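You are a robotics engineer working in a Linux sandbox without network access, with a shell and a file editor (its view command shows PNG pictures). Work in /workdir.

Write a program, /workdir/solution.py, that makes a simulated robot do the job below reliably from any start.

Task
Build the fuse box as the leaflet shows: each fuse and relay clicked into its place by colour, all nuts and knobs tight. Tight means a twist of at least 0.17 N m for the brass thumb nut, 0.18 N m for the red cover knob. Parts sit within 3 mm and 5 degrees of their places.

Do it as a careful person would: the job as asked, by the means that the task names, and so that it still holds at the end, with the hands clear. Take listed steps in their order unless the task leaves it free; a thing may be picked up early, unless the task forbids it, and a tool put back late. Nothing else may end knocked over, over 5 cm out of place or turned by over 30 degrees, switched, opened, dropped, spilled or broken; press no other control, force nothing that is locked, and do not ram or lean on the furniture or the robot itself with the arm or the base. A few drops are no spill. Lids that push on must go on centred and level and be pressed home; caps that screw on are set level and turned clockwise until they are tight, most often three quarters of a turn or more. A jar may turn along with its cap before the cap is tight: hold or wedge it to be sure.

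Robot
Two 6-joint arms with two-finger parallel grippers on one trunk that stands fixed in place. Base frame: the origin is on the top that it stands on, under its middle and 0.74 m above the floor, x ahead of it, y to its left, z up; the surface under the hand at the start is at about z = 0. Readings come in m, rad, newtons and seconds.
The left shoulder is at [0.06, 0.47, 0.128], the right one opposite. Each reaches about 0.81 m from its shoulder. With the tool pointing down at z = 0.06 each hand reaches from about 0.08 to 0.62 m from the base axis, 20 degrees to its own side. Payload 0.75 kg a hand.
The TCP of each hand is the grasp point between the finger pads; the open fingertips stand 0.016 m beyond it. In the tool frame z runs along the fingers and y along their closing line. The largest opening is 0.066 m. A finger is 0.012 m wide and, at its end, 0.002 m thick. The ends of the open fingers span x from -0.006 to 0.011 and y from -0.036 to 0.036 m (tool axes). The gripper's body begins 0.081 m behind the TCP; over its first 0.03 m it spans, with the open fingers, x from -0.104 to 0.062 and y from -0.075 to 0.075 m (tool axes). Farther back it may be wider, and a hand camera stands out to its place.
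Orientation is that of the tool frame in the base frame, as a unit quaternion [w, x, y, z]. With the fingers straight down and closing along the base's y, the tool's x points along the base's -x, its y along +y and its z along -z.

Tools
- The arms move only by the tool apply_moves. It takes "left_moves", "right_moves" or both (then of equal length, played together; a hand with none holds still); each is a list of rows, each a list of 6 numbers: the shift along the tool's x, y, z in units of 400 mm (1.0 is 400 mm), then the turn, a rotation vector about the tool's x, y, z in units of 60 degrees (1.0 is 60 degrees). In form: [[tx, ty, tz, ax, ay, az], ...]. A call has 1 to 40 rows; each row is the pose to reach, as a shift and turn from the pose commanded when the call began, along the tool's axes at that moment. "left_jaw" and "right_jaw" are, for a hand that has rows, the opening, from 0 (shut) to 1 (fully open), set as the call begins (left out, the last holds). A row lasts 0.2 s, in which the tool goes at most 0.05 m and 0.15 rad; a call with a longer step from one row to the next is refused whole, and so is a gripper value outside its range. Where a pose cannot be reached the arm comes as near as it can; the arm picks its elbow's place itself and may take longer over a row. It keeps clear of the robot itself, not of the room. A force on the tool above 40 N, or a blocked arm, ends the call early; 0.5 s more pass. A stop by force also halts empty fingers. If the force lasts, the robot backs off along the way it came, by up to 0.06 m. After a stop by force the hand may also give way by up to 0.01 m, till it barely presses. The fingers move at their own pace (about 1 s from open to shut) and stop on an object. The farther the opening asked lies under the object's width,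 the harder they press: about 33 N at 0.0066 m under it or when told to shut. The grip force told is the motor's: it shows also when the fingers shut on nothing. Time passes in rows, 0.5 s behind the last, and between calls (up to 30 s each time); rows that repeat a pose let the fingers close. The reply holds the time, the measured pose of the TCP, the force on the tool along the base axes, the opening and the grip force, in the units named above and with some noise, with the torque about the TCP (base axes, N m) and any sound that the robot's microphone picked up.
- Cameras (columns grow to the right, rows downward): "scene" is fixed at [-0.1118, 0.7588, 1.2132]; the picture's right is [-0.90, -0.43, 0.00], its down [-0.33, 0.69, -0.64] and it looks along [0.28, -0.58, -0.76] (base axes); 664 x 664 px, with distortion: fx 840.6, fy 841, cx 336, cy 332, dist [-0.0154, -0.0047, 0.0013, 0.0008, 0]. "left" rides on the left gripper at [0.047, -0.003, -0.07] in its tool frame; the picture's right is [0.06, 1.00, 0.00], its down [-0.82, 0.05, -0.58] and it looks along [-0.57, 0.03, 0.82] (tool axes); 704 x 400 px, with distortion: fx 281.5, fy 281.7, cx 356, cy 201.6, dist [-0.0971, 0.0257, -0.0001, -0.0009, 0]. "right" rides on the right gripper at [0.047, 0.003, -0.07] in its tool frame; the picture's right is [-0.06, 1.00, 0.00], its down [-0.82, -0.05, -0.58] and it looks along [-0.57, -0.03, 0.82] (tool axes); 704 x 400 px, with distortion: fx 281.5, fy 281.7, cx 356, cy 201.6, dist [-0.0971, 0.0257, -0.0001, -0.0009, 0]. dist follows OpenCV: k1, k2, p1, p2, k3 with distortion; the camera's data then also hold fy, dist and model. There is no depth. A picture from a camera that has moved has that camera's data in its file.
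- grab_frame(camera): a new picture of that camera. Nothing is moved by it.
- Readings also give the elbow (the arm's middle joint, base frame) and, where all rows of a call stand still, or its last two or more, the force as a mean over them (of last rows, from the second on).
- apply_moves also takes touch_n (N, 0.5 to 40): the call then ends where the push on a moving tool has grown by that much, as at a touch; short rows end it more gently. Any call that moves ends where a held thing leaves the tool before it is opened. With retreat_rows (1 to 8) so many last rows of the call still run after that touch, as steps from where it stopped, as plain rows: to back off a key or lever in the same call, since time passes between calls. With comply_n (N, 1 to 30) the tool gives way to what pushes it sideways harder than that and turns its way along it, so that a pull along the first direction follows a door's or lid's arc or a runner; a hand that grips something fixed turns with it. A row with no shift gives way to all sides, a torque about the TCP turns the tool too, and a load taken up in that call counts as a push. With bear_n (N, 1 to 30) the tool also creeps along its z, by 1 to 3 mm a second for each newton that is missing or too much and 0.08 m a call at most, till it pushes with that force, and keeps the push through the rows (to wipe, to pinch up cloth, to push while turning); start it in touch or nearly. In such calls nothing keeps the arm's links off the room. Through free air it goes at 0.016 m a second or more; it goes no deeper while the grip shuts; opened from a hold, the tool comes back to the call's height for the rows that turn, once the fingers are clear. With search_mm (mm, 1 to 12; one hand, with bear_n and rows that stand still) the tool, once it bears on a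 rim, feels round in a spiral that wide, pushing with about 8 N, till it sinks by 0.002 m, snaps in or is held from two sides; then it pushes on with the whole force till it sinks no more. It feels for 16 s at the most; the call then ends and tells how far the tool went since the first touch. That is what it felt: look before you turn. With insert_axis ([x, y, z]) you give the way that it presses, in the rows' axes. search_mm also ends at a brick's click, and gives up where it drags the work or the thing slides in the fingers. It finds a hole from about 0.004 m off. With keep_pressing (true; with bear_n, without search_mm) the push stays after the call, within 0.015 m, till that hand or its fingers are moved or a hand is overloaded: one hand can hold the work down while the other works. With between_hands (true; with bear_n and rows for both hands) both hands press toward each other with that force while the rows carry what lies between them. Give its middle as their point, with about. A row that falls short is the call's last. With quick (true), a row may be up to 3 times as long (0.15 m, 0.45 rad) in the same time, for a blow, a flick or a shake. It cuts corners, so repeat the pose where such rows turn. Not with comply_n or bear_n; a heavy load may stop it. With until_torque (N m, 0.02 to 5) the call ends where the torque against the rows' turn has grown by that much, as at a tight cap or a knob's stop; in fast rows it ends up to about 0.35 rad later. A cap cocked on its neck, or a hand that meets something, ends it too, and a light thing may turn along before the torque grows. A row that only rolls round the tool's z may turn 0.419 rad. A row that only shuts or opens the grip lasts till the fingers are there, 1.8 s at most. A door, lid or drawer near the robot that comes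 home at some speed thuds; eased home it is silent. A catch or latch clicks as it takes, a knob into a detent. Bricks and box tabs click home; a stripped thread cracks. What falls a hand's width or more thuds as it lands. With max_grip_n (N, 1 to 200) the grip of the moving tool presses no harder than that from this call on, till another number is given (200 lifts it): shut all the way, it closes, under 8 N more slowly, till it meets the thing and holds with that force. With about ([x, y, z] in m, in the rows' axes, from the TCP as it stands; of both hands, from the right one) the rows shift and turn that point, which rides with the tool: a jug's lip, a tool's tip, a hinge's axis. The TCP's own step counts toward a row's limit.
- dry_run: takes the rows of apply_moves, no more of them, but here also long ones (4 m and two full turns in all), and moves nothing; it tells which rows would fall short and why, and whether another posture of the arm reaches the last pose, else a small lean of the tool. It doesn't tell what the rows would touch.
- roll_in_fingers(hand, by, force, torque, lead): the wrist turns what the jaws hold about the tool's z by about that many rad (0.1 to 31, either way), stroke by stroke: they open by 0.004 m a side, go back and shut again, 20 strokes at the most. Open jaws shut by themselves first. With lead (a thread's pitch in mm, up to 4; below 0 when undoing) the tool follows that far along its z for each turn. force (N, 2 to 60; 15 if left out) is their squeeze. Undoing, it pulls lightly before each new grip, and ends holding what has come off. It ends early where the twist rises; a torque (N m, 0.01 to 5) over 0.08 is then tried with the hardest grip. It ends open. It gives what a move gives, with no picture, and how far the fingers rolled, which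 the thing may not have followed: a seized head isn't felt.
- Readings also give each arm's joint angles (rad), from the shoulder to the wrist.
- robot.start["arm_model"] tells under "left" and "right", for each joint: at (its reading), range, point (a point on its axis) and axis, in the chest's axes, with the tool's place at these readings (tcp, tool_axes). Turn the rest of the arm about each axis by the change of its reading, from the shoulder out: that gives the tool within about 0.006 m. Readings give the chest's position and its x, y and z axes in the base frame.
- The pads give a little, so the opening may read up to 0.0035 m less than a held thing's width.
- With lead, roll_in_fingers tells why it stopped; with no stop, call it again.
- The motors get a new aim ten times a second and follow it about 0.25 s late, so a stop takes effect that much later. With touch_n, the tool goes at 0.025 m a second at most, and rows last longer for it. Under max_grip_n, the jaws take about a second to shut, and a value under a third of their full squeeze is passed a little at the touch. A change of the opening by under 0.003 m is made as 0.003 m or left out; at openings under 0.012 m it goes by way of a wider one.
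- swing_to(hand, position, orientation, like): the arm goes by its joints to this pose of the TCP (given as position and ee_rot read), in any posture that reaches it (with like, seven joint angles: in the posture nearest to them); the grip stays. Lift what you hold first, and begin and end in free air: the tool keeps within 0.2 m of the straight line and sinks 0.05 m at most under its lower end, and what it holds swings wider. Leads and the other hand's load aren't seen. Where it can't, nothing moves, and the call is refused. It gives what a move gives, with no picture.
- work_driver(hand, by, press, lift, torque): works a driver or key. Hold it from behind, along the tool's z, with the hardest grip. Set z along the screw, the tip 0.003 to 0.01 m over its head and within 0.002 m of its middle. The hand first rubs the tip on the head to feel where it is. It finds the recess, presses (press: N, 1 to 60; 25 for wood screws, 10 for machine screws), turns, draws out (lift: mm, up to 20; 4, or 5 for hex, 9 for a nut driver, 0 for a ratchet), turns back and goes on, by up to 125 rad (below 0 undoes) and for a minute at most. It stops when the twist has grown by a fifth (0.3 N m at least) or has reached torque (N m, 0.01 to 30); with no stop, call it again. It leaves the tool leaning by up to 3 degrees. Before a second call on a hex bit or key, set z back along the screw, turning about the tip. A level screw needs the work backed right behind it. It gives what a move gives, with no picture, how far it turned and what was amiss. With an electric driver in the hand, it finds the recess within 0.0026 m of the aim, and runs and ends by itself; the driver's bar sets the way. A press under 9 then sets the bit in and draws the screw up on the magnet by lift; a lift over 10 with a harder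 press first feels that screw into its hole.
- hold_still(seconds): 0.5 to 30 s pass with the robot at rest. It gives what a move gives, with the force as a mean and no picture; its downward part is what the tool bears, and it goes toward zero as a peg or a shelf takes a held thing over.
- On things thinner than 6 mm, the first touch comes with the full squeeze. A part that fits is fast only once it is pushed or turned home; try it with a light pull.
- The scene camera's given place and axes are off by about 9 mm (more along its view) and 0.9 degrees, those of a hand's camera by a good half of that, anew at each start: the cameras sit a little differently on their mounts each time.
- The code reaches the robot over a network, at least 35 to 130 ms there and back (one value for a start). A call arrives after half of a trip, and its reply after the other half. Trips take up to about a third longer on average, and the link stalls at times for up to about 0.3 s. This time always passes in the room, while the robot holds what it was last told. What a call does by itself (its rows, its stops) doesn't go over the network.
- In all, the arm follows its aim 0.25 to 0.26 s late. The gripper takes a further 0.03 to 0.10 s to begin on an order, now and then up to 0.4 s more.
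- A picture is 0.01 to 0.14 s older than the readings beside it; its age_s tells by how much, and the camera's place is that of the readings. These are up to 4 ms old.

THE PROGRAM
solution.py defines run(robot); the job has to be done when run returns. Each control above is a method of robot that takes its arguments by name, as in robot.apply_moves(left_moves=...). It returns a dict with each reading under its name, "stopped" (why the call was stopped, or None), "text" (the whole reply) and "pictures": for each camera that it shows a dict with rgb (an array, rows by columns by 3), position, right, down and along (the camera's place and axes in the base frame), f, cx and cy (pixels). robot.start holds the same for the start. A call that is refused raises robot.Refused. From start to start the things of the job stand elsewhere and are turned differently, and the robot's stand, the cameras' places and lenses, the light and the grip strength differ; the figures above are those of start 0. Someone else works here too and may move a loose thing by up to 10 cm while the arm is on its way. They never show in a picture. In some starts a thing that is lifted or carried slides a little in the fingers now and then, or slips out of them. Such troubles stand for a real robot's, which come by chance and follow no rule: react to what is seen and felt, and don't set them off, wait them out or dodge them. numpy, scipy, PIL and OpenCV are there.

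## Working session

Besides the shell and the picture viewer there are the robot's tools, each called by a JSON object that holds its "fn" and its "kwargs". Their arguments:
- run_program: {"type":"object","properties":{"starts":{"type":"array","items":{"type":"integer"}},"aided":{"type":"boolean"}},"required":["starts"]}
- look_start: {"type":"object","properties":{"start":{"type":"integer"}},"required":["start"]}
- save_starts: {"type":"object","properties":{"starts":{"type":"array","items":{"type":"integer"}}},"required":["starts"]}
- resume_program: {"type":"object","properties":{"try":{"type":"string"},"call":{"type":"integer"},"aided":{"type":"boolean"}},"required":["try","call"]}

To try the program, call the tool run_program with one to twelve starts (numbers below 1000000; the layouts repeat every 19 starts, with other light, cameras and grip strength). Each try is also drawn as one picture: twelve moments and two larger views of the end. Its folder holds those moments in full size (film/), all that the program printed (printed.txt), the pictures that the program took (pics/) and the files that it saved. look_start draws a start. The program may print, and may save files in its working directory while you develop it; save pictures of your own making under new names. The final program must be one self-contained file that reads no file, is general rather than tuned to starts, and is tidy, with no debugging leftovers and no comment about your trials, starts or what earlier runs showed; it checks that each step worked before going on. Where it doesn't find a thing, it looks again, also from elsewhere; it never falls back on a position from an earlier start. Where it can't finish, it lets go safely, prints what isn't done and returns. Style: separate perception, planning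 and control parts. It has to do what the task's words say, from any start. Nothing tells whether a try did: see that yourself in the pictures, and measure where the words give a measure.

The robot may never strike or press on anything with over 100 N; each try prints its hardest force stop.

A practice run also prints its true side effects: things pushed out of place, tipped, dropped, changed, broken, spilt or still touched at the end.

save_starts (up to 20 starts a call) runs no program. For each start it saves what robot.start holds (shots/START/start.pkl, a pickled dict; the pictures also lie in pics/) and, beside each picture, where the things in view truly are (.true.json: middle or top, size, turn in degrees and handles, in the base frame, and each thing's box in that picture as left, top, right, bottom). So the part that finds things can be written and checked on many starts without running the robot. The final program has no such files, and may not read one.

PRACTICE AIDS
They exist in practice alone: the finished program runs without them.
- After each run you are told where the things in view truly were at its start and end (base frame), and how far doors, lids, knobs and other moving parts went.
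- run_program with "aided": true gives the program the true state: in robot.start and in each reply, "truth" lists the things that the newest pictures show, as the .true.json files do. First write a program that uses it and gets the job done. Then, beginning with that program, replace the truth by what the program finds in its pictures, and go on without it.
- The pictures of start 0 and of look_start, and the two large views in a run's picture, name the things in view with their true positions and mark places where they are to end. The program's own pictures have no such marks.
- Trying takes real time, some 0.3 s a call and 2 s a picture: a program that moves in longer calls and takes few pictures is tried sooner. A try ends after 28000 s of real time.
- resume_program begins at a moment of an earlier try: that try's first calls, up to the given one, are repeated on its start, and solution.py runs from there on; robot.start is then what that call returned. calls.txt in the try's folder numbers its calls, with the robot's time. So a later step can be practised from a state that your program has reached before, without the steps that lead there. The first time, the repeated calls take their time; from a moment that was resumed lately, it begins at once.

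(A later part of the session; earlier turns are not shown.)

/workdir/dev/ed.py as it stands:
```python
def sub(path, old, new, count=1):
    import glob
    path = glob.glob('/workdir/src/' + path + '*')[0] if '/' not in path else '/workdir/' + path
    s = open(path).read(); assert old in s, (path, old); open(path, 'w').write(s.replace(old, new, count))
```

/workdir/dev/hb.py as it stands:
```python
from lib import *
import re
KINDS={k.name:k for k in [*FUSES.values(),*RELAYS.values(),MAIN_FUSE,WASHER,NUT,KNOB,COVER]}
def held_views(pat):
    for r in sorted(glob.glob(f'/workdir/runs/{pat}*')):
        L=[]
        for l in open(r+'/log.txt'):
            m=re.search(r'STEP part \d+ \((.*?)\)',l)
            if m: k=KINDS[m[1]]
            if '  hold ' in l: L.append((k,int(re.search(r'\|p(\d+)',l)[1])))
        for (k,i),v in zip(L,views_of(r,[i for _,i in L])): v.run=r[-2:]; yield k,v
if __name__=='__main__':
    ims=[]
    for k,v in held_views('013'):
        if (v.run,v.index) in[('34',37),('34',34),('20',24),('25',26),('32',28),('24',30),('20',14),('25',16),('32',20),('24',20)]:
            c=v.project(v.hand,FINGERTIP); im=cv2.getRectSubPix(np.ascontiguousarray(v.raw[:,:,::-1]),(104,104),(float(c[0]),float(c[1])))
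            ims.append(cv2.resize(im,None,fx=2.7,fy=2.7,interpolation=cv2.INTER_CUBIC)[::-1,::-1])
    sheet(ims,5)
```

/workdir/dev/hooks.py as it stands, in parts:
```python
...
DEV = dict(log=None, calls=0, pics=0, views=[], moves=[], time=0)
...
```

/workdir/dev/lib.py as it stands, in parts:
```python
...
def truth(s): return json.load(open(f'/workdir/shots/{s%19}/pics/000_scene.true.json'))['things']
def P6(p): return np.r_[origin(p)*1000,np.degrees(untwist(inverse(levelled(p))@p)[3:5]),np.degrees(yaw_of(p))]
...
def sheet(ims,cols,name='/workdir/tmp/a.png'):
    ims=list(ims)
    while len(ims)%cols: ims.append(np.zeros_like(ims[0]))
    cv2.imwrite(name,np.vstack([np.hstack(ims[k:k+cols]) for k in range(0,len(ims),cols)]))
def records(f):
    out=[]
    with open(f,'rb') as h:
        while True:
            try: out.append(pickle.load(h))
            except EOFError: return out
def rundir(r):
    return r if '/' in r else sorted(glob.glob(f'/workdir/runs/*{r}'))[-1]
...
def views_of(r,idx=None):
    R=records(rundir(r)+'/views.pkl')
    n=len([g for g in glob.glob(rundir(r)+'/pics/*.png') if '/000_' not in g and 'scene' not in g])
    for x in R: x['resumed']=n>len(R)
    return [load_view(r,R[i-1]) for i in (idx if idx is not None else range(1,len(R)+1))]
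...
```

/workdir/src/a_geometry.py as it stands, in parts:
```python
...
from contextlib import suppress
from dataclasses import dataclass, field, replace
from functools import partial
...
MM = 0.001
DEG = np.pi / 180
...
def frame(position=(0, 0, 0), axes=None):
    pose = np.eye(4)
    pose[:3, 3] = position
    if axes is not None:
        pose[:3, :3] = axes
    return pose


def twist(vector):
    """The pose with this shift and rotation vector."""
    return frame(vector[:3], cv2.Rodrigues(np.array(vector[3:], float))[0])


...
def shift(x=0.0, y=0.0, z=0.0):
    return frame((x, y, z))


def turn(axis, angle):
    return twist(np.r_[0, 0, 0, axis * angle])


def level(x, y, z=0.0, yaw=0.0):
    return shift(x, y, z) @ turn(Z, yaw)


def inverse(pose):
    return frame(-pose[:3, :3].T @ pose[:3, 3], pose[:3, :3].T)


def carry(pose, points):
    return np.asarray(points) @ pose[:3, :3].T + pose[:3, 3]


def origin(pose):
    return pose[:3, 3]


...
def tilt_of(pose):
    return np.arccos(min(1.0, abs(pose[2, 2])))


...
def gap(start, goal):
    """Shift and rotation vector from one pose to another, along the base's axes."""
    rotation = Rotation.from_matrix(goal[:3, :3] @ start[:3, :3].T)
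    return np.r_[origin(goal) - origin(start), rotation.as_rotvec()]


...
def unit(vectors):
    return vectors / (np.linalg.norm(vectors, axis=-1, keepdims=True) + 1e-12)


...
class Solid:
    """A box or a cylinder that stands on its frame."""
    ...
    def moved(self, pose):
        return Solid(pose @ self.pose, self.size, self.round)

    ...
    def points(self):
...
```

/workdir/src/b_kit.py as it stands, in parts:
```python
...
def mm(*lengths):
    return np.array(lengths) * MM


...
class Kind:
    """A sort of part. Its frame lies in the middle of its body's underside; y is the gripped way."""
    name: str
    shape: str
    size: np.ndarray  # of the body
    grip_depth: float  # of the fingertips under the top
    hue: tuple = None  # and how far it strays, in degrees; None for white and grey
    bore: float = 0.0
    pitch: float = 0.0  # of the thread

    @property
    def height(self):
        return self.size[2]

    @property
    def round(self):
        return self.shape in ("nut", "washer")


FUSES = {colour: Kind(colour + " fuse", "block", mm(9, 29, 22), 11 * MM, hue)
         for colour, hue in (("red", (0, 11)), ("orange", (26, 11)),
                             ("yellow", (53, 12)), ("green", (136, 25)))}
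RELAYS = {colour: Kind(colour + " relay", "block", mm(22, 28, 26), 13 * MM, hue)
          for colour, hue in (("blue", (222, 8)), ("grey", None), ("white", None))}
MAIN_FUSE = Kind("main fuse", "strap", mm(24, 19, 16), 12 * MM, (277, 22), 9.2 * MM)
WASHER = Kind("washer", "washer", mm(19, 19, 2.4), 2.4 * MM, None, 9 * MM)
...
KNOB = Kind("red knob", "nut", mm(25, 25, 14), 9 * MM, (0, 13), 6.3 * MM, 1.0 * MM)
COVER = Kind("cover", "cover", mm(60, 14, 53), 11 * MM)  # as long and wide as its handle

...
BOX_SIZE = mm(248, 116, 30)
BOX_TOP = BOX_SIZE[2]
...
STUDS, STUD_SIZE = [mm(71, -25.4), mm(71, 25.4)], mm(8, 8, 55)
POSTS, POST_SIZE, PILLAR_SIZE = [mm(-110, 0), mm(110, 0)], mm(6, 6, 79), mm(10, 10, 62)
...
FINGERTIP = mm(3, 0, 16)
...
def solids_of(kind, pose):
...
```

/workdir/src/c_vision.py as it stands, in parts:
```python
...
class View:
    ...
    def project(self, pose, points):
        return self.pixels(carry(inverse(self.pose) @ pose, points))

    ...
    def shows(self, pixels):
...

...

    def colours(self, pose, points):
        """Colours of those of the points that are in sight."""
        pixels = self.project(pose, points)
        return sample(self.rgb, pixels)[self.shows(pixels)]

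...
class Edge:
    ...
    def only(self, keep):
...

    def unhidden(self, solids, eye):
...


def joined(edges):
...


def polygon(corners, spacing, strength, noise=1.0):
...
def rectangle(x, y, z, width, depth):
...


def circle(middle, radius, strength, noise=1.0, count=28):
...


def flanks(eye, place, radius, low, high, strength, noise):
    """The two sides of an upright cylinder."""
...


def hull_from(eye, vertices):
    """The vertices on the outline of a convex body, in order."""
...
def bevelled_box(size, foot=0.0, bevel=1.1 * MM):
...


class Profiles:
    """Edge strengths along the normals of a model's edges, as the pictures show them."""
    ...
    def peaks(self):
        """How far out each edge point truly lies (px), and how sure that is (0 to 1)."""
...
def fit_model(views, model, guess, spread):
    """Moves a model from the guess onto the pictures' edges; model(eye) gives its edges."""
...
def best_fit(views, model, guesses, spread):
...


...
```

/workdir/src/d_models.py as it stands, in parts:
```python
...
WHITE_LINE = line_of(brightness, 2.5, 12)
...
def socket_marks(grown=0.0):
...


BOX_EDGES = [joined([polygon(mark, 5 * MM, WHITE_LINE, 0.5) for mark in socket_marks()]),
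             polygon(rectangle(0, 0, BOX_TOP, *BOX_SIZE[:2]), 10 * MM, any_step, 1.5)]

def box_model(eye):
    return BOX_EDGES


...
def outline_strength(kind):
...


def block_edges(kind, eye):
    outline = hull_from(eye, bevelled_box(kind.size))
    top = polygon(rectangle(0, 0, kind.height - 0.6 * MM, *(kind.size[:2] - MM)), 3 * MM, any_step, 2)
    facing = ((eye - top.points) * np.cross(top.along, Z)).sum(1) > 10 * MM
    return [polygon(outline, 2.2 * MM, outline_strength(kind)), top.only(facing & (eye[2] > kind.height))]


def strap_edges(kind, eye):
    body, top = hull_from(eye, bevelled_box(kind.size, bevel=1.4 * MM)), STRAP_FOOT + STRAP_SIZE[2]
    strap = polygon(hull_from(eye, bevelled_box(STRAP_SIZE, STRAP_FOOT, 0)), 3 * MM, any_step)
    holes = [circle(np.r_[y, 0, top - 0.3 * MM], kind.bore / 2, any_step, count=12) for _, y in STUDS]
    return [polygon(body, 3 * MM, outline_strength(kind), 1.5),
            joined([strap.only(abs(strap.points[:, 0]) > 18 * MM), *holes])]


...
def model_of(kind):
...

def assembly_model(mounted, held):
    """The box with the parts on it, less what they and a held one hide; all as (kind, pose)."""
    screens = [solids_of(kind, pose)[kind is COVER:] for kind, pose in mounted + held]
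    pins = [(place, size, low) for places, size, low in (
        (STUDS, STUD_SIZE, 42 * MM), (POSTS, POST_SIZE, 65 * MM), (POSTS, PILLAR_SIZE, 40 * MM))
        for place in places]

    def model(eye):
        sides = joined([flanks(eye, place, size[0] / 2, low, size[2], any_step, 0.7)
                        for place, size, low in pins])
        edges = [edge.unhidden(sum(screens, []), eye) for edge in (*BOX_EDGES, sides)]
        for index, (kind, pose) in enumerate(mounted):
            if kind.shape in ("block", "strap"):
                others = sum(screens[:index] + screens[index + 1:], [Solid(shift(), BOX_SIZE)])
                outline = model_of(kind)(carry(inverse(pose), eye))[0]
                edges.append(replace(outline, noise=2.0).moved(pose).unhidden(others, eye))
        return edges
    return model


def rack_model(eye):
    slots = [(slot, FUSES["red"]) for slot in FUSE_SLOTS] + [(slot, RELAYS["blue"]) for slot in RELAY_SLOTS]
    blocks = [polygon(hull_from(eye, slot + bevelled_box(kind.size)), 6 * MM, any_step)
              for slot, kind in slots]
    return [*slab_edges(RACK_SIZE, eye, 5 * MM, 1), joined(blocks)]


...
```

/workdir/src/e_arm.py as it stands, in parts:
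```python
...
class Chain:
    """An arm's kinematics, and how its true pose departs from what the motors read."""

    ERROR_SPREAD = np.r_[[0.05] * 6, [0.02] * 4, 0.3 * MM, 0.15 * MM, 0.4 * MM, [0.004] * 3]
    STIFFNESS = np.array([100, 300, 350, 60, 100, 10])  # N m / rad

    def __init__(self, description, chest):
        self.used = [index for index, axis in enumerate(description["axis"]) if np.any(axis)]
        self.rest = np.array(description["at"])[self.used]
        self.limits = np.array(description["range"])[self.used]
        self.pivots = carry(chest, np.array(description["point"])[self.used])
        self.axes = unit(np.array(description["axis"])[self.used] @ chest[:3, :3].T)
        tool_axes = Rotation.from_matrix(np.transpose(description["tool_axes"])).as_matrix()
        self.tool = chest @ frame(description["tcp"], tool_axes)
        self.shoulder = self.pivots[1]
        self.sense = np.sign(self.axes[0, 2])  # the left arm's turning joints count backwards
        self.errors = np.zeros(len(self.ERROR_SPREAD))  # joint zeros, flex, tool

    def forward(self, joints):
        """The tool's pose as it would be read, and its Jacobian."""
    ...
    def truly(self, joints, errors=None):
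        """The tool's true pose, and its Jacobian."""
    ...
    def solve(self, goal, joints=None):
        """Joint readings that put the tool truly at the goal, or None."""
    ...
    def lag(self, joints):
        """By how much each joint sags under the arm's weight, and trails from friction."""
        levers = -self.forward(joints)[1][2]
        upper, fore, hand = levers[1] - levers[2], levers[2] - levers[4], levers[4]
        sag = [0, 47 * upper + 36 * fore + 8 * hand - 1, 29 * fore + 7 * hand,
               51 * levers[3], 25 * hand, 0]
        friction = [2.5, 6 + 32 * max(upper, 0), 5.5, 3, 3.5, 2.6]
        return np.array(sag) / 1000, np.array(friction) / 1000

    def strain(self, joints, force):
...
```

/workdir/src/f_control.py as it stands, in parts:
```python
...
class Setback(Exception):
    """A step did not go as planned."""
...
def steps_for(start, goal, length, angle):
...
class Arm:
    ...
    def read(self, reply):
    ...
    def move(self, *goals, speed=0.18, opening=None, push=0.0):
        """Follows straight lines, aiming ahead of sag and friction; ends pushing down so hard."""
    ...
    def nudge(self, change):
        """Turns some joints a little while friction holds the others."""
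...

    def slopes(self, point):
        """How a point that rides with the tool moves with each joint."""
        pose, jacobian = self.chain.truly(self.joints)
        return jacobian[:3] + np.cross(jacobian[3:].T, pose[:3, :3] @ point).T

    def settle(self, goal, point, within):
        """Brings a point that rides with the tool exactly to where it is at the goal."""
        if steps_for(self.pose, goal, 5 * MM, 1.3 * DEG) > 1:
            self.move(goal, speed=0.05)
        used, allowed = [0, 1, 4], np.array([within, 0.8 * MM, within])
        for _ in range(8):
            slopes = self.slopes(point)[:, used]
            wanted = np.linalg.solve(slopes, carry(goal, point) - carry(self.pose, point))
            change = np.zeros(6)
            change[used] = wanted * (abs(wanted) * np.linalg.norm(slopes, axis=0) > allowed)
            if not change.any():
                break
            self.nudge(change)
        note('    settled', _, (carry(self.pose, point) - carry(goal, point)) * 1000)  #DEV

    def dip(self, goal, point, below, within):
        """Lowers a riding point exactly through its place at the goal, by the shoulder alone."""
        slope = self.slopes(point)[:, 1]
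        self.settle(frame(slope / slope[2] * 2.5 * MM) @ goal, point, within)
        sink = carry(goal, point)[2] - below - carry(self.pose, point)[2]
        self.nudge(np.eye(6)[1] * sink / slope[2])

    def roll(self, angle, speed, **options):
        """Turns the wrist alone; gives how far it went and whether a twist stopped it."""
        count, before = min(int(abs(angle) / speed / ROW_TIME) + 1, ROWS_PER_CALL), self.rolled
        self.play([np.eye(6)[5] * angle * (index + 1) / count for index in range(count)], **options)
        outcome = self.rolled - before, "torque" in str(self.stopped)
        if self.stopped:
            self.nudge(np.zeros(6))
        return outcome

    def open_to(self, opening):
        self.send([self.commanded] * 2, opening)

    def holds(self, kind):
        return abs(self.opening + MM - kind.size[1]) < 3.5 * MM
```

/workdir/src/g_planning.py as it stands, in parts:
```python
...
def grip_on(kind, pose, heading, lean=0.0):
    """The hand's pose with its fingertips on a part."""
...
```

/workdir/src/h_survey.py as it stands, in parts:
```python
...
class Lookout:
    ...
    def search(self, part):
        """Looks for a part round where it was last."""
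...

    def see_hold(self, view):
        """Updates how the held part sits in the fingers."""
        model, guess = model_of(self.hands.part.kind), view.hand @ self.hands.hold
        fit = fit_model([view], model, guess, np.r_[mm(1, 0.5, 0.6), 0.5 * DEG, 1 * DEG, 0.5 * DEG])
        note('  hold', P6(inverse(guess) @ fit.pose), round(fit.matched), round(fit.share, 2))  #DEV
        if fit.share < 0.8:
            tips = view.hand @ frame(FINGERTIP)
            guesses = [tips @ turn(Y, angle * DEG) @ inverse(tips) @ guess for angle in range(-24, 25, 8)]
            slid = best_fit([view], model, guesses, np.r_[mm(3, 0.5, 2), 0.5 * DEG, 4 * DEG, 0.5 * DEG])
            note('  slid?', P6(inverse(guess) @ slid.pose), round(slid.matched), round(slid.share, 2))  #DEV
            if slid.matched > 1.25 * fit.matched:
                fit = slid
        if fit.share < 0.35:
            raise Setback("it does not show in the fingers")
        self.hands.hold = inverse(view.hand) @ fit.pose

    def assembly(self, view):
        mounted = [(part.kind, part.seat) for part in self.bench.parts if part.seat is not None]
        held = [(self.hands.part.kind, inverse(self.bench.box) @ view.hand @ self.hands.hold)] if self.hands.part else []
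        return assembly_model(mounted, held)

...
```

View /workdir/tmp/a.png

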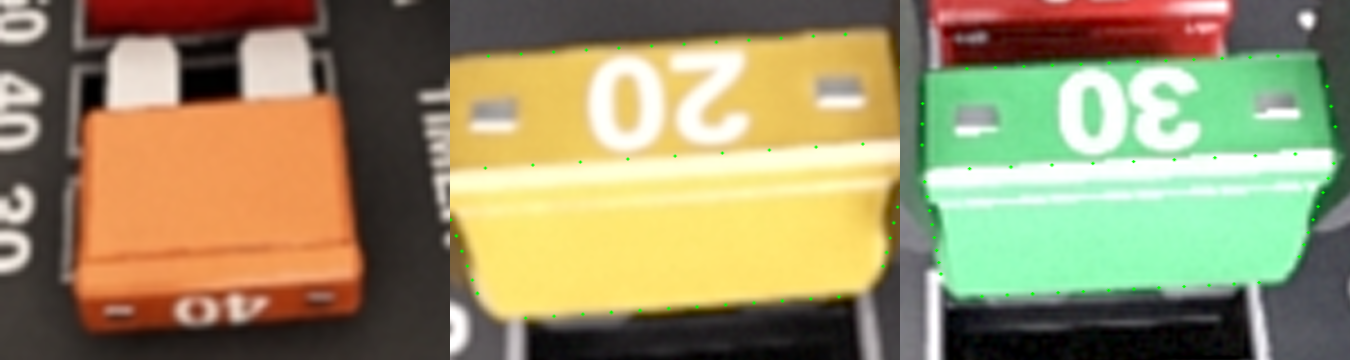

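```bash
cd /workdir/dev; cat > t8.py <<'E'
from hb import *
import hb,lib
H=[(k,v) for k,v in held_views('013') if k.shape=='block' and not(v.run=='34' and v.index>38)]
TT={}
for k,v in H:
    v.clear[:]=1
    if v.run not in TT: TT[v.run]={p:(t['things'] if isinstance(t,dict) else t) for c,p,t in records(rundir('013_start'+v.run)+'/truth.pkl')}
    tips=carry(v.hand,FINGERTIP); v.tilt=min(TT[v.run][v.index],key=lambda x:np.linalg.norm(x['centre']-tips))['tilt']
def mk(kind,taper,bevel,grow):
    def m(eye):
        c=bevelled_box(kind.size+grow*MM,foot=-grow*MM/2,bevel=bevel*MM); c[:,:2]-=np.sign(c[:,:2])*taper*MM*(c[:,2:]<.01)
        top = polygon(rectangle(0, 0, kind.height - 0.3*bevel * MM, *(kind.size[:2] - .6*bevel*MM)), 3 * MM, any_step, 2)
        facing = ((eye - top.points) * np.cross(top.along, Z)).sum(1) > 10 * MM
        return [polygon(hull_from(eye,c),2.2*MM,outline_strength(kind)),top.only(facing)]
    return m
for fam,sets in((FUSES,[(0,1.1,0),(0,.6,0),(.3,.6,0),(.5,.6,0),(.5,.9,0),(.3,.9,0),(.3,.3,0)]),(RELAYS,[(0,1.1,0),(0,.7,0),(0,1.5,0)])):
  for p in sets:
    R=[]
    for k,v in H:
        if k not in fam.values(): continue
        g=v.hand@inverse(grip_on(k,np.eye(4),0)); m=mk(k,*p); f=fit_model([v],m,g,np.r_[mm(2,.5,1.5),.5*DEG,2.5*DEG,.5*DEG]); o,s=Profiles([v],m,f.pose,2).peaks()
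        R.append([*P6(inverse(g)@f.pose)[[0,2,4]],f.share,np.median(abs(o[s>.5])),tilt_of(f.pose)/DEG-v.tilt])
    print(p,np.mean(R,0),np.std(R,0),np.min(R,0)[3].round(2))
E
python3 t8.py
```

```text
(0, 1.1, 0) [0.1  0.01 2.05 0.8  0.33 1.  ] [0.81 0.55 0.64 0.11 0.1  1.08] 0.38
(0, 0.6, 0) [ 0.6  -0.62  1.22  0.78  0.32  0.06] [0.78 0.64 0.74 0.1  0.1  1.11] 0.47
(0.3, 0.6, 0) [ 0.16 -0.23  1.74  0.78  0.34  0.64] [0.88 0.59 0.62 0.1  0.1  1.06] 0.4
(0.5, 0.6, 0) [-0.15 -0.    2.2   0.76  0.34  1.08] [0.94 0.6  0.63 0.1  0.09 1.16] 0.39
(0.5, 0.9, 0) [-0.45  0.37  2.74  0.76  0.36  1.58] [0.96 0.5  0.67 0.08 0.11 1.31] 0.49
(0.3, 0.9, 0) [-0.1   0.12  2.3   0.79  0.32  1.18] [0.95 0.53 0.6  0.1  0.07 1.17] 0.42
(0.3, 0.3, 0) [ 0.4  -0.59  1.17  0.76  0.35 -0.  ] [0.8  0.6  0.85 0.1  0.09 1.13] 0.43
(0, 1.1, 0) [ 0.7  -0.91 -1.08  0.7   0.24  0.72] [0.73 0.93 1.36 0.08 0.08 0.92] 0.58
(0, 0.7, 0) [ 1.06 -1.46 -1.88  0.74  0.24  1.  ] [0.72 0.78 1.09 0.07 0.05 1.07] 0.58
(0, 1.5, 0) [ 0.31 -0.37 -0.26  0.71  0.21  0.71] [0.72 0.95 1.59 0.08 0.06 0.96] 0.55
```

```bash
cd /workdir/dev; python3 - <<'E'
s=open('t8.py').read()
s=s[:s.index('def mk')]+'''
def mk(kind,p):
    ct,cw,ch,bt,bw,b1,b2,ti=p
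    def m(eye):
        cap=bevelled_box(mm(ct,cw,ch),(22-ch)*MM,b1*MM); body=bevelled_box(mm(bt,bw,22-ch),0,b2*MM); st=outline_strength(kind)
        capS=Solid(shift(z=(22-ch)*MM),mm(ct,cw,ch)); a=polygon(hull_from(eye,cap),2.2*MM,st); b=polygon(hull_from(eye,body),2.2*MM,st).unhidden([capS],eye)
        top = polygon(rectangle(0, 0, kind.height - ti * MM, *mm(ct-2*ti,cw-2*ti)), 3 * MM, any_step, 2)
        facing = ((eye - top.points) * np.cross(top.along, Z)).sum(1) > 10 * MM
        return [joined([a.only(a.points[:,2]>(22-ch/2)*MM),b]),top.only(facing)]
    return m
HF=[(k,v) for k,v in H if k in FUSES.values()][::2]
def ev(p,full=False):
    R=[]
    for k,v in HF:
        g=v.hand@inverse(grip_on(k,np.eye(4),0)); m=mk(k,p)
        f=fit_model([v],m,g,np.r_[mm(2,.5,1.5),.5*DEG,2.5*DEG,.5*DEG]); o,s=Profiles([v],m,f.pose,2).peaks()
        R.append([*P6(inverse(g)@f.pose)[[0,2,4]],f.share,np.mean(np.minimum(abs(o),1)*s+1-s),tilt_of(f.pose)/DEG-v.tilt])
    if full: print(np.array(p),np.mean(R,0),np.std(R,0),np.min(R,0)[3].round(2),flush=True)
    return np.mean(R,0)[4]
p=np.array([9,29,3.5,8,28,.5,.8,.3]); best=ev(p,1)
for it in range(3):
    for j in (2,3,4,5,6,7):
        for d in(-1,1):
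            q=p.copy(); q[j]+=d*(.4 if it<2 else .2)*(2 if j==2 else 1)
            if q[j]<0: continue
            e=ev(q)
            if e<best: best,p=e,q; break
    ev(p,1)
'''
open('t9.py','w').write(s)
E
timeout 550 python3 t9.py
```

```text
[ 9.  29.   3.5  8.  28.   0.5  0.8  0.3] [-0.42  0.42  1.95  0.74  0.54  0.91] [0.89 0.63 0.76 0.14 0.1  1.08] 0.34
[ 9.  29.   4.3  8.  28.4  0.9  0.4  0.3] [-0.16  0.16  2.06  0.82  0.45  1.13] [0.75 0.54 0.77 0.15 0.09 0.9 ] 0.4
[ 9.  29.   4.3  8.4 28.4  0.9  0.4  0.3] [ 0.08 -0.01  1.77  0.82  0.44  0.84] [0.67 0.81 0.61 0.15 0.1  0.79] 0.36
[ 9.  29.   4.3  8.4 28.4  0.9  0.4  0.3] [ 0.08 -0.01  1.77  0.82  0.44  0.84] [0.67 0.81 0.61 0.15 0.1  0.79] 0.36
```

```bash
cd /workdir/dev; cat >> lib.py <<'E'

def drawfit(v,m,pose,scale=3,crop=(340,280),label=''):
    P=Profiles([v],m,pose,2); o,s=P.peaks(); px=np.vstack([v.project(pose,e.points) for e in m(origin(inverse(pose)@v.pose)) if len(e.points)])[P.shown]
    im=cv2.resize(np.ascontiguousarray(v.raw[:,:,::-1]),None,fx=scale,fy=scale,interpolation=cv2.INTER_CUBIC); px=(px+.5)*scale-.5
    for p,a,b,n in zip(px,o,s,P.noises): cv2.circle(im,(int(p[0]*4),int(p[1]*4)),6,(255,0,255) if b<.5 else (0,255,0) if abs(a)<.5+.6*n else (255,255,0),-1,cv2.LINE_AA,2)
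    c=(px.min(0)+px.max(0))/2; im=cv2.getRectSubPix(im,crop,(float(c[0]),float(c[1])))[::-1,::-1].copy(); cv2.putText(im,label,(3,14),0,.5,(0,255,255)); return im
E
python3 - <<'E'
s=open('t9.py').read(); exec(s[:s.index('HF=')])
R=[]
for k,v in H:
    g=v.hand@inverse(grip_on(k,np.eye(4),0)); m=model_of(k); f=fit_model([v],m,g,np.r_[mm(2,.5,1.5),.5*DEG,2.5*DEG,.5*DEG]); R.append((f.share,k,v,f,m))
R.sort(key=lambda r:r[0])
sheet([drawfit(v,m,f.pose,label=f'{v.run} p{v.index} {s:.2f}') for s,k,v,f,m in R[:8]],4)
E
```

```text
(no output)
```

View /workdir/tmp/a.png

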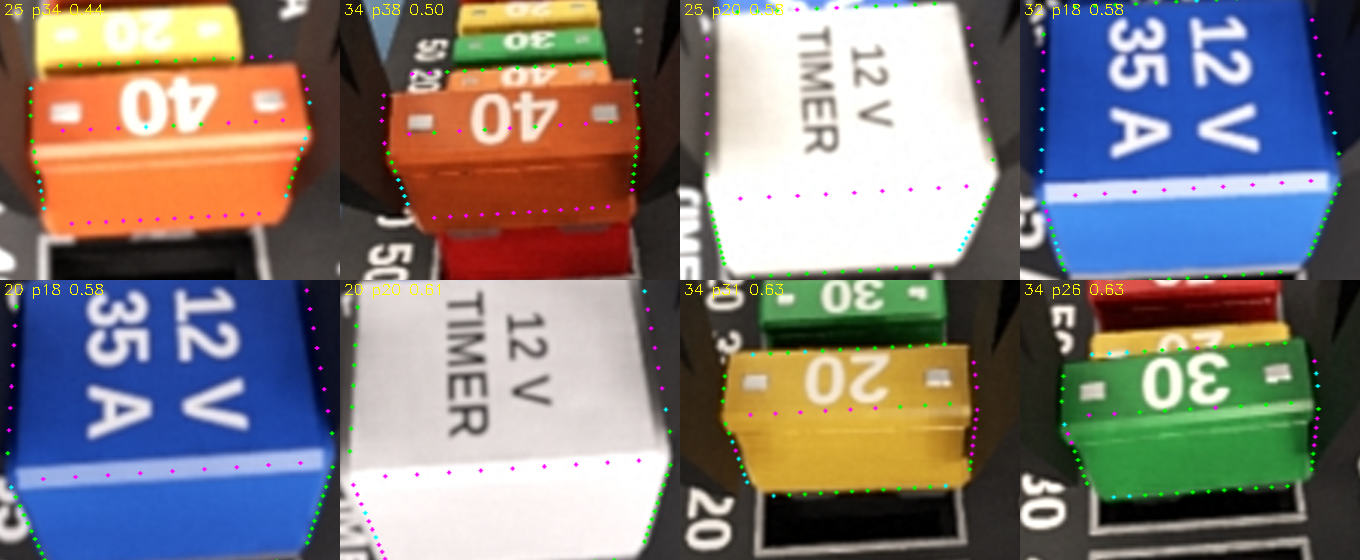

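```bash
cd /workdir/dev; python3 - <<'E'
s=open('t8.py').read()
s=s[:s.index('def mk')]+'''
def mk(kind,p):
    tx,ty,bx,by,b,cut=p
    def m(eye):
        hull=polygon(hull_from(eye,bevelled_box(kind.size-mm(bx,by,0),0,b*MM)),2.2*MM,outline_strength(kind))
        top=polygon(rectangle(0,0,kind.height,*(kind.size[:2]-mm(tx,ty))),2.5*MM,any_step,1.3)
        return [hull.only(hull.points[:,2]<kind.height-cut*MM),top]
    return m
def hfit(k,v,m):
    g=v.hand@inverse(grip_on(k,np.eye(4),0))
    return g,best_fit([v],m,[g@shift(x=x*MM) for x in(-2,0,2)],np.r_[mm(.8,.4,1.2),.5*DEG,2*DEG,.5*DEG])
fam=dict(f=FUSES,r=RELAYS)[sys.argv[1]]
HF=[(k,v) for k,v in H if k in fam.values()][::2 if fam is FUSES else 1]
def ev(p,full=False):
    R=[]
    for k,v in HF:
        m=mk(k,p); g,f=hfit(k,v,m); o,s=Profiles([v],m,f.pose,2).peaks()
        R.append([*P6(inverse(g)@f.pose)[[0,2,4]],f.share,np.mean(np.minimum(abs(o),1)*s+1-s),tilt_of(f.pose)/DEG-v.tilt])
    if full: print(np.array(p),np.mean(R,0),np.std(R,0),np.min(R,0)[3].round(2),flush=True)
    M=np.mean(R,0); return M[4]+.01*(M[1]+.5)**2+.003*M[2]**2
p=np.array([1,1,.6,.6,.6,2] if fam is FUSES else [3,3,0,0,1.5,2.5]); best=ev(p,1)
for it in range(3):
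    for j in range(5):
        for d in(-1,1):
            q=p.copy(); q[j]+=d*(.4 if it<2 else .2)
            if q[4]<0: continue
            e=ev(q)
            if e<best: best,p=e,q; break
    ev(p,1)
'''
open('t9.py','w').write(s)
E
export OMP_NUM_THREADS=1; timeout 550 python3 t9.py f > /tmp/m1.txt & timeout 550 python3 t9.py r; wait; cat /tmp/m1.txt
```

```text
[3.  3.  0.  0.  1.5 2.5] [-0.15  1.12 -1.26  0.94  0.34  0.31] [0.63 0.73 0.66 0.07 0.07 0.9 ] 0.71
[ 3.   2.6 -0.4  0.   1.5  2.5] [ 0.23  0.63 -1.52  0.94  0.35  0.51] [0.64 0.68 0.58 0.08 0.07 0.88] 0.65
[ 2.6  2.6  0.  -0.4  1.5  2.5] [ 0.1   0.3  -0.68  0.95  0.31 -0.03] [0.66 0.7  0.68 0.06 0.06 0.78] 0.75
[ 2.4  2.4 -0.2 -0.4  1.3  2.5] [ 0.45 -0.19 -0.74  0.95  0.3  -0.02] [0.66 0.69 0.67 0.06 0.06 0.8 ] 0.79
[1.  1.  0.6 0.6 0.6 2. ] [-0.18  0.2   1.1   0.84  0.45  0.21] [0.83 0.78 0.55 0.07 0.07 0.74] 0.63
[1.  1.  0.2 0.2 0.6 2. ] [ 0.11 -0.07  0.66  0.84  0.46 -0.17] [0.64 0.67 0.55 0.08 0.08 0.7 ] 0.58
[1.  1.  0.2 0.2 0.6 2. ] [ 0.11 -0.07  0.66  0.84  0.46 -0.17] [0.64 0.67 0.55 0.08 0.08 0.7 ] 0.58
[0.8 1.  0.2 0.2 0.6 2. ] [ 0.17 -0.24  0.86  0.83  0.45 -0.  ] [0.69 0.71 0.59 0.08 0.07 0.73] 0.57
```

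```bash
cd /workdir/dev; python3 - <<'E'
from ed import sub
sub('b_',"    pitch: float = 0.0  # of the thread\n","    pitch: float = 0.0  # of the thread\n    bevel: float = 0.0\n    span: float = 0.0  # from the middle to each of two holes\n")
sub('b_','11 * MM, hue)','11 * MM, hue, bevel=0.55 * MM)')
sub('b_','13 * MM, hue)','13 * MM, hue, bevel=1.25 * MM)')
sub('b_','(277, 22), 9.2 * MM)','(277, 22), 9.2 * MM,\n                 bevel=1.4 * MM, span=25.4 * MM)')
sub('b_','COVER = Kind("cover", "cover", mm(60, 14, 53), 11 * MM)  # as long and wide as its handle','COVER = Kind("cover", "cover", mm(60, 14, 53), 11 * MM, None, 8 * MM,  # sized as its handle\n             bevel=1.1 * MM, span=110 * MM)')
s=open('../src/d_models.py').read(); a=s.index('def block_edges'); b=s.index('def strap_edges')
s=s[:a]+'''def block_edges(kind, eye):
    outline = polygon(hull_from(eye, bevelled_box(kind.size, 0, kind.bevel)), 2.2 * MM, outline_strength(kind))
    if eye[2] < kind.height + 20 * MM:
        return [outline]
    top = rectangle(0, 0, kind.height, *(kind.size[:2] - 2 * kind.bevel))
    return [outline.only(outline.points[:, 2] < kind.height - 2.2 * MM), polygon(top, 2.5 * MM, any_step, 1.3)]


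'''+s[b:]
s=s.replace("bevelled_box(kind.size, bevel=1.4 * MM)","bevelled_box(kind.size, 0, kind.bevel)")
s=s.replace('''                outline = model_of(kind)(carry(inverse(pose), eye))[0]
                edges.append(replace(outline, noise=2.0).moved(pose).unhidden(others, eye))''','''                edges += [replace(edge, noise=2.0).moved(pose).unhidden(others, eye)
                          for edge in model_of(kind)(carry(inverse(pose), eye))[:1 + (kind is not MAIN_FUSE)]]''')
open('../src/d_models.py','w').write(s)
E
cat > t7.py <<'E'
from hb import *
ims=[]
for k,v in held_views('013'):
    if k is COVER:
        lean={'21':-16,'27':-24,'31':-4,'33':-24}[v.run]*DEG
        g=v.hand@inverse(grip_on(k,np.eye(4),0,lean)); f=fit_model([v],model_of(k),g,np.r_[mm(2,.5,1.5),.5*DEG,1.5*DEG,.5*DEG]); print(P6(inverse(g)@f.pose),f.share,np.sqrt(np.diag(f.covariance))*1000)
        ims.append(drawfit(v,model_of(k),f.pose,1,(600,400),v.run))
for r in('21','33'): ims.append(views_of('013_start'+r,[31])[0].raw[::-1,::-1,::-1][:,52:652])
sheet([ims[i] for i in(0,1,2,4)],2)
E
python3 t7.py
```

```text
[ 0.15 -0.   -1.6  -0.06 -0.6   0.3 ] 0.7542689828311696 [0.53 0.09 0.26 2.23 9.38 3.1 ]
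[ 1.56  0.16 -4.64  0.21  0.24  0.16] 0.8970588235294118 [0.33 0.09 0.25 2.35 3.6  2.85]
[ 0.77  0.5  -0.66  0.57 -0.72  0.27] 0.8373745125784001 [0.38 0.08 0.21 1.9  8.58 2.68]
[ 0.87 -0.11  0.56 -0.07 -0.61 -0.03] 0.8288983017651003 [0.34 0.09 0.24 2.19 3.82 2.87]
```

View /workdir/tmp/a.png

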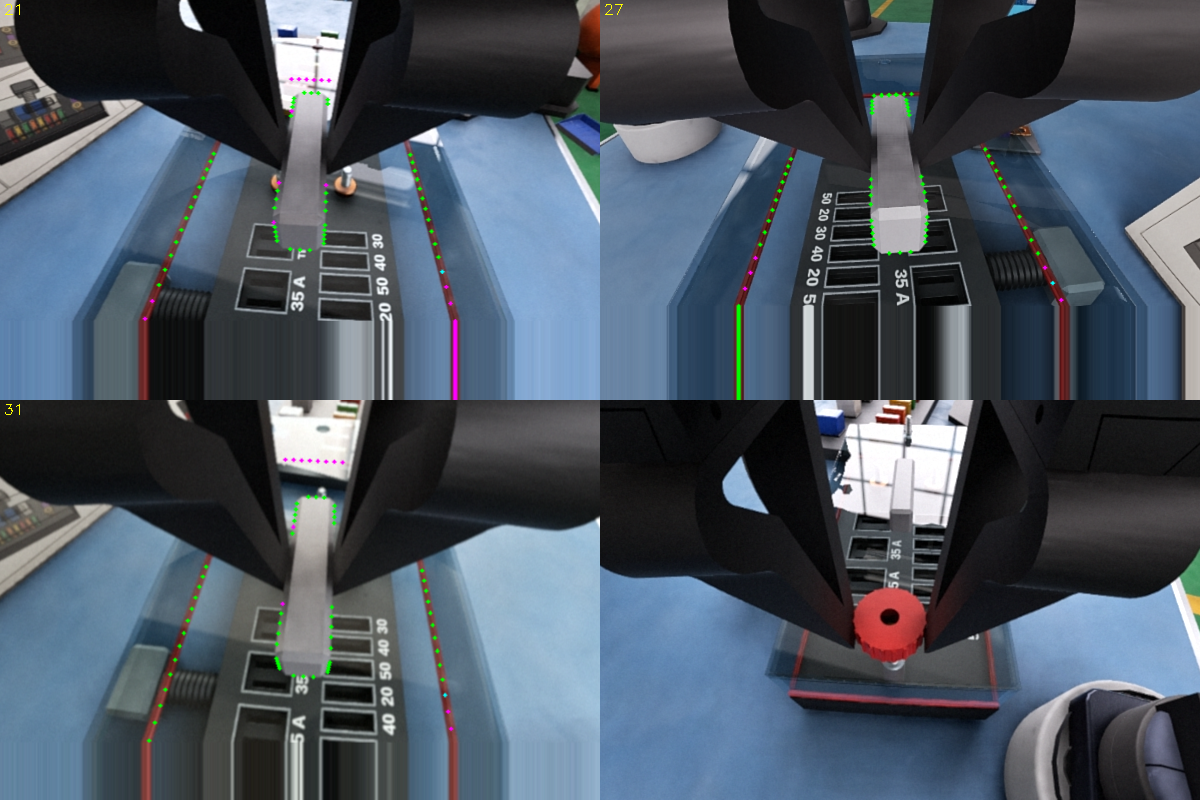

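```bash
cd /workdir/dev; cat >> hb.py <<'E'
def fromP6(a): return level(a[0]*MM,a[1]*MM,a[2]*MM,a[5]*DEG)@twist([0,0,0,a[3]*DEG,a[4]*DEG,0])
def logged(pat,key):
    for r in sorted(glob.glob(f'/workdir/runs/{pat}*')):
        L=[]; n=0
        for l in open(r+'/log.txt'):
            m=re.search(r'STEP part (\d+)',l)
            if m: n=int(m[1])
            m=re.search(r'\|p(\d+)\|\d+s\] +'+key+r' \[(.*?)\]',l)
            if m: L.append((n,int(m[1]),fromP6([float(x) for x in m[2].split()])))
        for (n,i,p),v in zip(L,views_of(r,[x[1] for x in L])): v.run=r.split('start')[-1]; yield n,v,p
E
cat > t7.py <<'E'
from hb import *
ims={0:[],1:[]}
for n,v,B in logged('013_start[123][19372]','box'):
    for j,(pl,sz) in enumerate(((STUDS,STUD_SIZE),(POSTS,POST_SIZE))):
        for p in pl:
            t=np.r_[p,sz[2]]; c=v.project(B,t); d=np.linalg.norm(carry(B,t)-origin(v.pose))
            if d<.135 and v.shows(c[None]+[[0,12],[0,-12],[12,0],[-12,0]]).all() and (j or n not in(4,5)) and (n<19 or not j or v.opening<.026):
                m=lambda e:[circle(t,sz[0]/2,any_step,.7,14),flanks(e,p,sz[0]/2,sz[2]-.013,sz[2],any_step,.7)]
                ims[j].append(drawfit(v,m,B,4,(170,200),f'{v.run} p{v.index}'))
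print([len(i) for i in ims.values()])
sheet([ims[j][i] for j in(0,1) for i in np.linspace(0,len(ims[j])-1,7).astype(int)],7)
E
python3 t7.py
```

```text
[22, 56]
```

View /workdir/tmp/a.png

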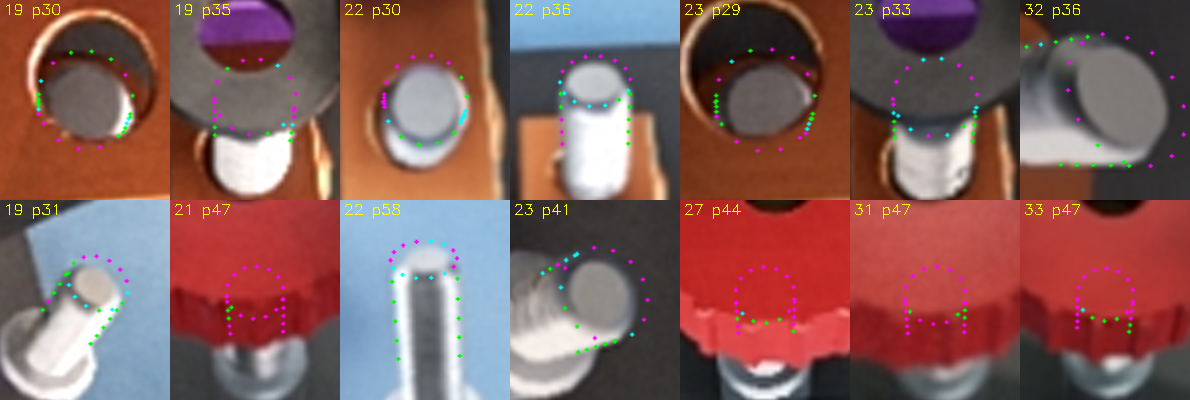

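```bash
cd /workdir; rm -rf tmp/src_ctx4a; cp -r src tmp/src_ctx4a; cd dev; cat >> ed.py <<'E'

def swap(prefix, start, end, new):
    import glob
    path = glob.glob('/workdir/src/' + prefix + '*')[0]
    s = open(path).read(); a = s.index(start); b = s.index(end, a + 1) if end else len(s)
    open(path, 'w').write(s[:a] + new + s[b:])
E
python3 - <<'E'
from ed import sub,swap
# ---- control
sub('e_',"  # joint zeros, flex, tool\n","  # joint zeros, flex, tool\n        self.extra_lag = np.zeros((2, 6))  # sag and friction, as learnt from small moves\n")
sub('e_',"        return np.array(sag) / 1000, np.array(friction) / 1000\n",'''        return np.array([sag, friction]) / 1000 + self.extra_lag

    def learn(self, asked, made):
        """Adapts the lag to how far the joints went in free air."""
        short = np.clip(asked - made, -0.004, 0.004) * (asked != 0)
        self.extra_lag += 0.15 * np.array([-short, short * np.sign(asked)])
        self.extra_lag = np.clip(self.extra_lag, [[-1], [-0.4]] * self.LAG_SPREAD, self.LAG_SPREAD)
''')
sub('e_',"    STIFFNESS =","    LAG_SPREAD = np.array([1.5, 5, 2, 2, 2, 2]) / 1000\n    STIFFNESS =")
swap('f_','    def slopes(','    def roll(','''    def slopes(self, point):
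        """How a point that rides with the tool moves and swivels with each joint."""
        pose, jacobian = self.chain.truly(self.joints)
        return np.vstack([jacobian[:3] + np.cross(jacobian[3:].T, pose[:3, :3] @ point).T, jacobian[5]])

    def settle(self, goal, point, within, height_within=0.8 * MM):
        """Brings a point that rides with the tool exactly to where it is at the goal."""
        if steps_for(self.pose, goal, 5 * MM, 1.3 * DEG) > 1:
            self.move(goal, speed=0.05)
        for _ in range(8):
            miss = np.r_[carry(goal, point) - carry(self.pose, point), gap(self.pose, goal)[5]]
            slopes = self.slopes(point)
            used = [0 if abs(unit(slopes[:3, 0]) @ miss[:3]) > 1.3 * MM else 3, 1, 4, 5]
            wanted = np.linalg.solve(slopes[:, used], miss)
            levers = np.r_[np.linalg.norm(slopes[:3, used[:3]], axis=0), 0.07]
            needed = abs(wanted) * levers > [within, height_within, within, within]
            if not needed.any():
                break
            change, before = np.zeros(6), self.joints
            change[used] = wanted * needed
            self.nudge(change)
            self.chain.learn(change, self.joints - before)
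        note('    settled', _, (carry(self.pose, point) - carry(goal, point)) * 1000, self.chain.extra_lag.ravel() * 1000)  #DEV

    def lower(self, point, by):
        """Lowers a riding point by the shoulder alone; gives how far it sank."""
        before = carry(self.pose, point)[2]
        self.nudge(-np.eye(6)[1] * by / self.slopes(point)[2, 1])
        return before - carry(self.pose, point)[2]

    def dip(self, goal, point, below, within, above=3.5 * MM):
        """Lowers a riding point exactly through its place at the goal."""
        slope = self.slopes(point)[:3, 1]
        self.settle(frame(slope / slope[2] * above) @ goal, point, within, 0.4 * above)
        self.lower(point, (carry(self.pose, point) - carry(goal, point))[2] + below)

    def sink(self, point, height):
        """Lowers a riding point in gentle steps; tells whether it got down to the height."""
        for _ in range(5):
            if carry(self.pose, point)[2] < height or self.lower(point, 3.5 * MM) < MM:
                break
        return carry(self.pose, point)[2] < height

''')
# ---- perception
sub('c_','    def colours(self','''    def hide_glare(self):
        glare = cv2.erode((self.rgb.min(-1) > 200).astype(np.uint8), np.ones((13, 13)))
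        self.clear[cv2.dilate(glare, np.ones((21, 21))) > 0] = 0

    def colours(self''')
sub('d_','''BOX_EDGES = [joined([polygon(mark, 5 * MM, WHITE_LINE, 0.5) for mark in socket_marks()]),
             polygon(rectangle(0, 0, BOX_TOP, *BOX_SIZE[:2]), 10 * MM, any_step, 1.5)]''','''BOX_MARKS = joined([polygon(mark, 5 * MM, WHITE_LINE, 0.5) for mark in socket_marks()])
BOX_RIM = polygon(rectangle(0, 0, BOX_TOP, *BOX_SIZE[:2]), 10 * MM, any_step, 1.5)''')
sub('d_','    return BOX_EDGES\n','    return [BOX_MARKS, BOX_RIM]\n')
swap('d_','def assembly_model','def rack_model','''def fit_held(view, kind, hold):
    """A part between the fingers: about where it was, or else slid and tipped."""
    if not kind.span:
        view = copy(view)
        view.clear = np.ones_like(view.clear)

    def best_of(*ranges):
        guesses = [view.hand @ frame(FINGERTIP + mm(x, 0, -rise)) @ turn(Y, tip * DEG)
                   @ frame(-FINGERTIP) @ hold for x, rise, tip in product(*ranges)]
        return best_fit([view], model_of(kind), guesses, np.r_[mm(0.8, 0.4, 0.8), np.array([0.5, 1.5, 0.5]) * DEG])

    near = best_of((0, -2, 2), [0], [0])
    if near.share > 0.75:
        return near
    slid = best_of(range(-6, 7, 3), range(-6, 13, 3), range(-18, 19, 6))
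    note('   slid?', P6(inverse(view.hand @ hold) @ slid.pose), round(slid.matched), round(slid.share, 2), round(near.share, 2))  #DEV
    return slid if slid.share > near.share + 0.17 else near


def pin_edges(eye):
    """The studs and posts: their sides and the rims of their bevelled tips."""
    edges = [flanks(eye, post, PILLAR_SIZE[0] / 2, 40 * MM, PILLAR_SIZE[2], any_step, 0.7) for post in POSTS]
    for places, size in ((STUDS, STUD_SIZE), (POSTS, POST_SIZE)):
        for place in places:
            edges += [flanks(eye, place, size[0] / 2, size[2] - 13 * MM, size[2], any_step, 0.7),
                      circle(np.r_[place, size[2]], size[0] / 2 - 0.75 * MM, any_step, count=10)]
    return joined(edges)


def assembly_model(mounted, held):
    """The box with the parts on it, less what they and a held one hide; all as (kind, pose)."""
    screens = [solids_of(kind, pose)[kind is COVER:] for kind, pose in mounted + held]
    is_open = all(kind is not COVER for kind, _ in mounted)

    def model(eye):
        own = [BOX_MARKS, pin_edges(eye), BOX_RIM][:2 + is_open]
        edges = [edge.unhidden(sum(screens, []), eye) for edge in own]
        for index, (kind, pose) in enumerate(mounted):
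            if not kind.round:
                others = sum(screens[:index] + screens[index + 1:], [Solid(shift(), BOX_SIZE)])
                edges += [replace(edge, noise=2.5).moved(pose).unhidden(others, eye)
                          for edge in model_of(kind)(carry(inverse(pose), eye))[:1 if kind.span else 2]]
        return edges
    return model


''')
sub('a_','from dataclasses','from copy import copy\nfrom dataclasses')
swap('h_','    def see_hold(','    def assembly(','''    def see_hold(self, view):
        """Updates how the held part sits in the fingers."""
        if self.hands.part.kind is COVER:
            view.hide_glare()
        fit = fit_held(view, self.hands.part.kind, self.hands.hold)
        note('  hold', P6(inverse(view.hand @ self.hands.hold) @ fit.pose), round(fit.matched), round(fit.share, 2))  #DEV
        if fit.share < 0.35:
            raise Setback("it does not show in the fingers")
        self.hands.hold = inverse(view.hand) @ fit.pose

''')
sub('h_','''        return assembly_model(mounted, held)''','''        if any(kind is COVER for kind, _ in mounted + held):
            view.hide_glare()
        return assembly_model(mounted, held)''')
E
cat > t7.py <<'E'
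from hb import *
note=lambda *a:None
ims=[]; seen=set()
for k,v in [*held_views('013')]:
    if k.shape in('block','cover') or (k is KNOB and (v.run,v.side) in seen): continue
    seen.add((v.run,v.side)); v.clear[:]=1 if k.round else v.clear
    g=v.hand@inverse(grip_on(k,np.eye(4),0)); f=best_fit([v],model_of(k),[g@shift(x=x*MM,z=z*MM) for x in(-2,0,2) for z in(-1.5,0)],np.r_[mm(.8,.4,1.2),.5*DEG,1*DEG,.5*DEG]); print(k.name,P6(inverse(g)@f.pose),round(f.share,2))
    if k.round: ims.append(drawfit(v,model_of(k),f.pose,2.8,(230,240),v.run))
sheet(ims[1:13],6)
E
python3 t7.py
```

```text
main fuse [-0.02 -0.09 -1.81  0.03  0.43 -0.21] 0.92
washer [ 1.87 -0.01 -1.93 -0.01  0.07  0.  ] 0.71
red knob [ 1.46  0.1  -0.73 -0.03 -0.78 -0.  ] 0.84
main fuse [ 0.3  -0.12 -2.34  0.01  0.22 -0.13] 0.82
washer [ 0.4   0.05 -1.29  0.01 -0.    0.  ] 0.79
washer [ 0.46 -0.13 -1.84  0.01 -0.05  0.  ] 0.85
brass nut [-0.54 -0.05 -0.25  0.   -0.32  0.  ] 0.74
brass nut [ 1.33 -0.06 -0.61  0.03 -0.59  0.  ] 0.73
main fuse [-1.09 -0.09  1.57 -0.   -0.35 -0.39] 0.92
washer [-2.39  0.02 -0.67 -0.01  0.03  0.  ] 0.79
washer [-1.   -0.05 -2.   -0.   -0.38  0.  ] 0.81
brass nut [-1.4   0.08  2.01 -0.01 -0.15 -0.  ] 0.72
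brass nut [ 0.44 -0.07  2.99  0.03 -0.51  0.  ] 0.76
red knob [ 0.01  0.04 -1.34 -0.01 -0.95 -0.  ] 0.87
red knob [ 1.36  0.04 -2.16 -0.03 -0.33  0.  ] 0.78
red knob [-0.17 -0.03  3.85 -0.    0.35  0.  ] 0.74
red knob [ 1.1   0.03 -0.71  0.02 -0.89 -0.  ] 0.85
```

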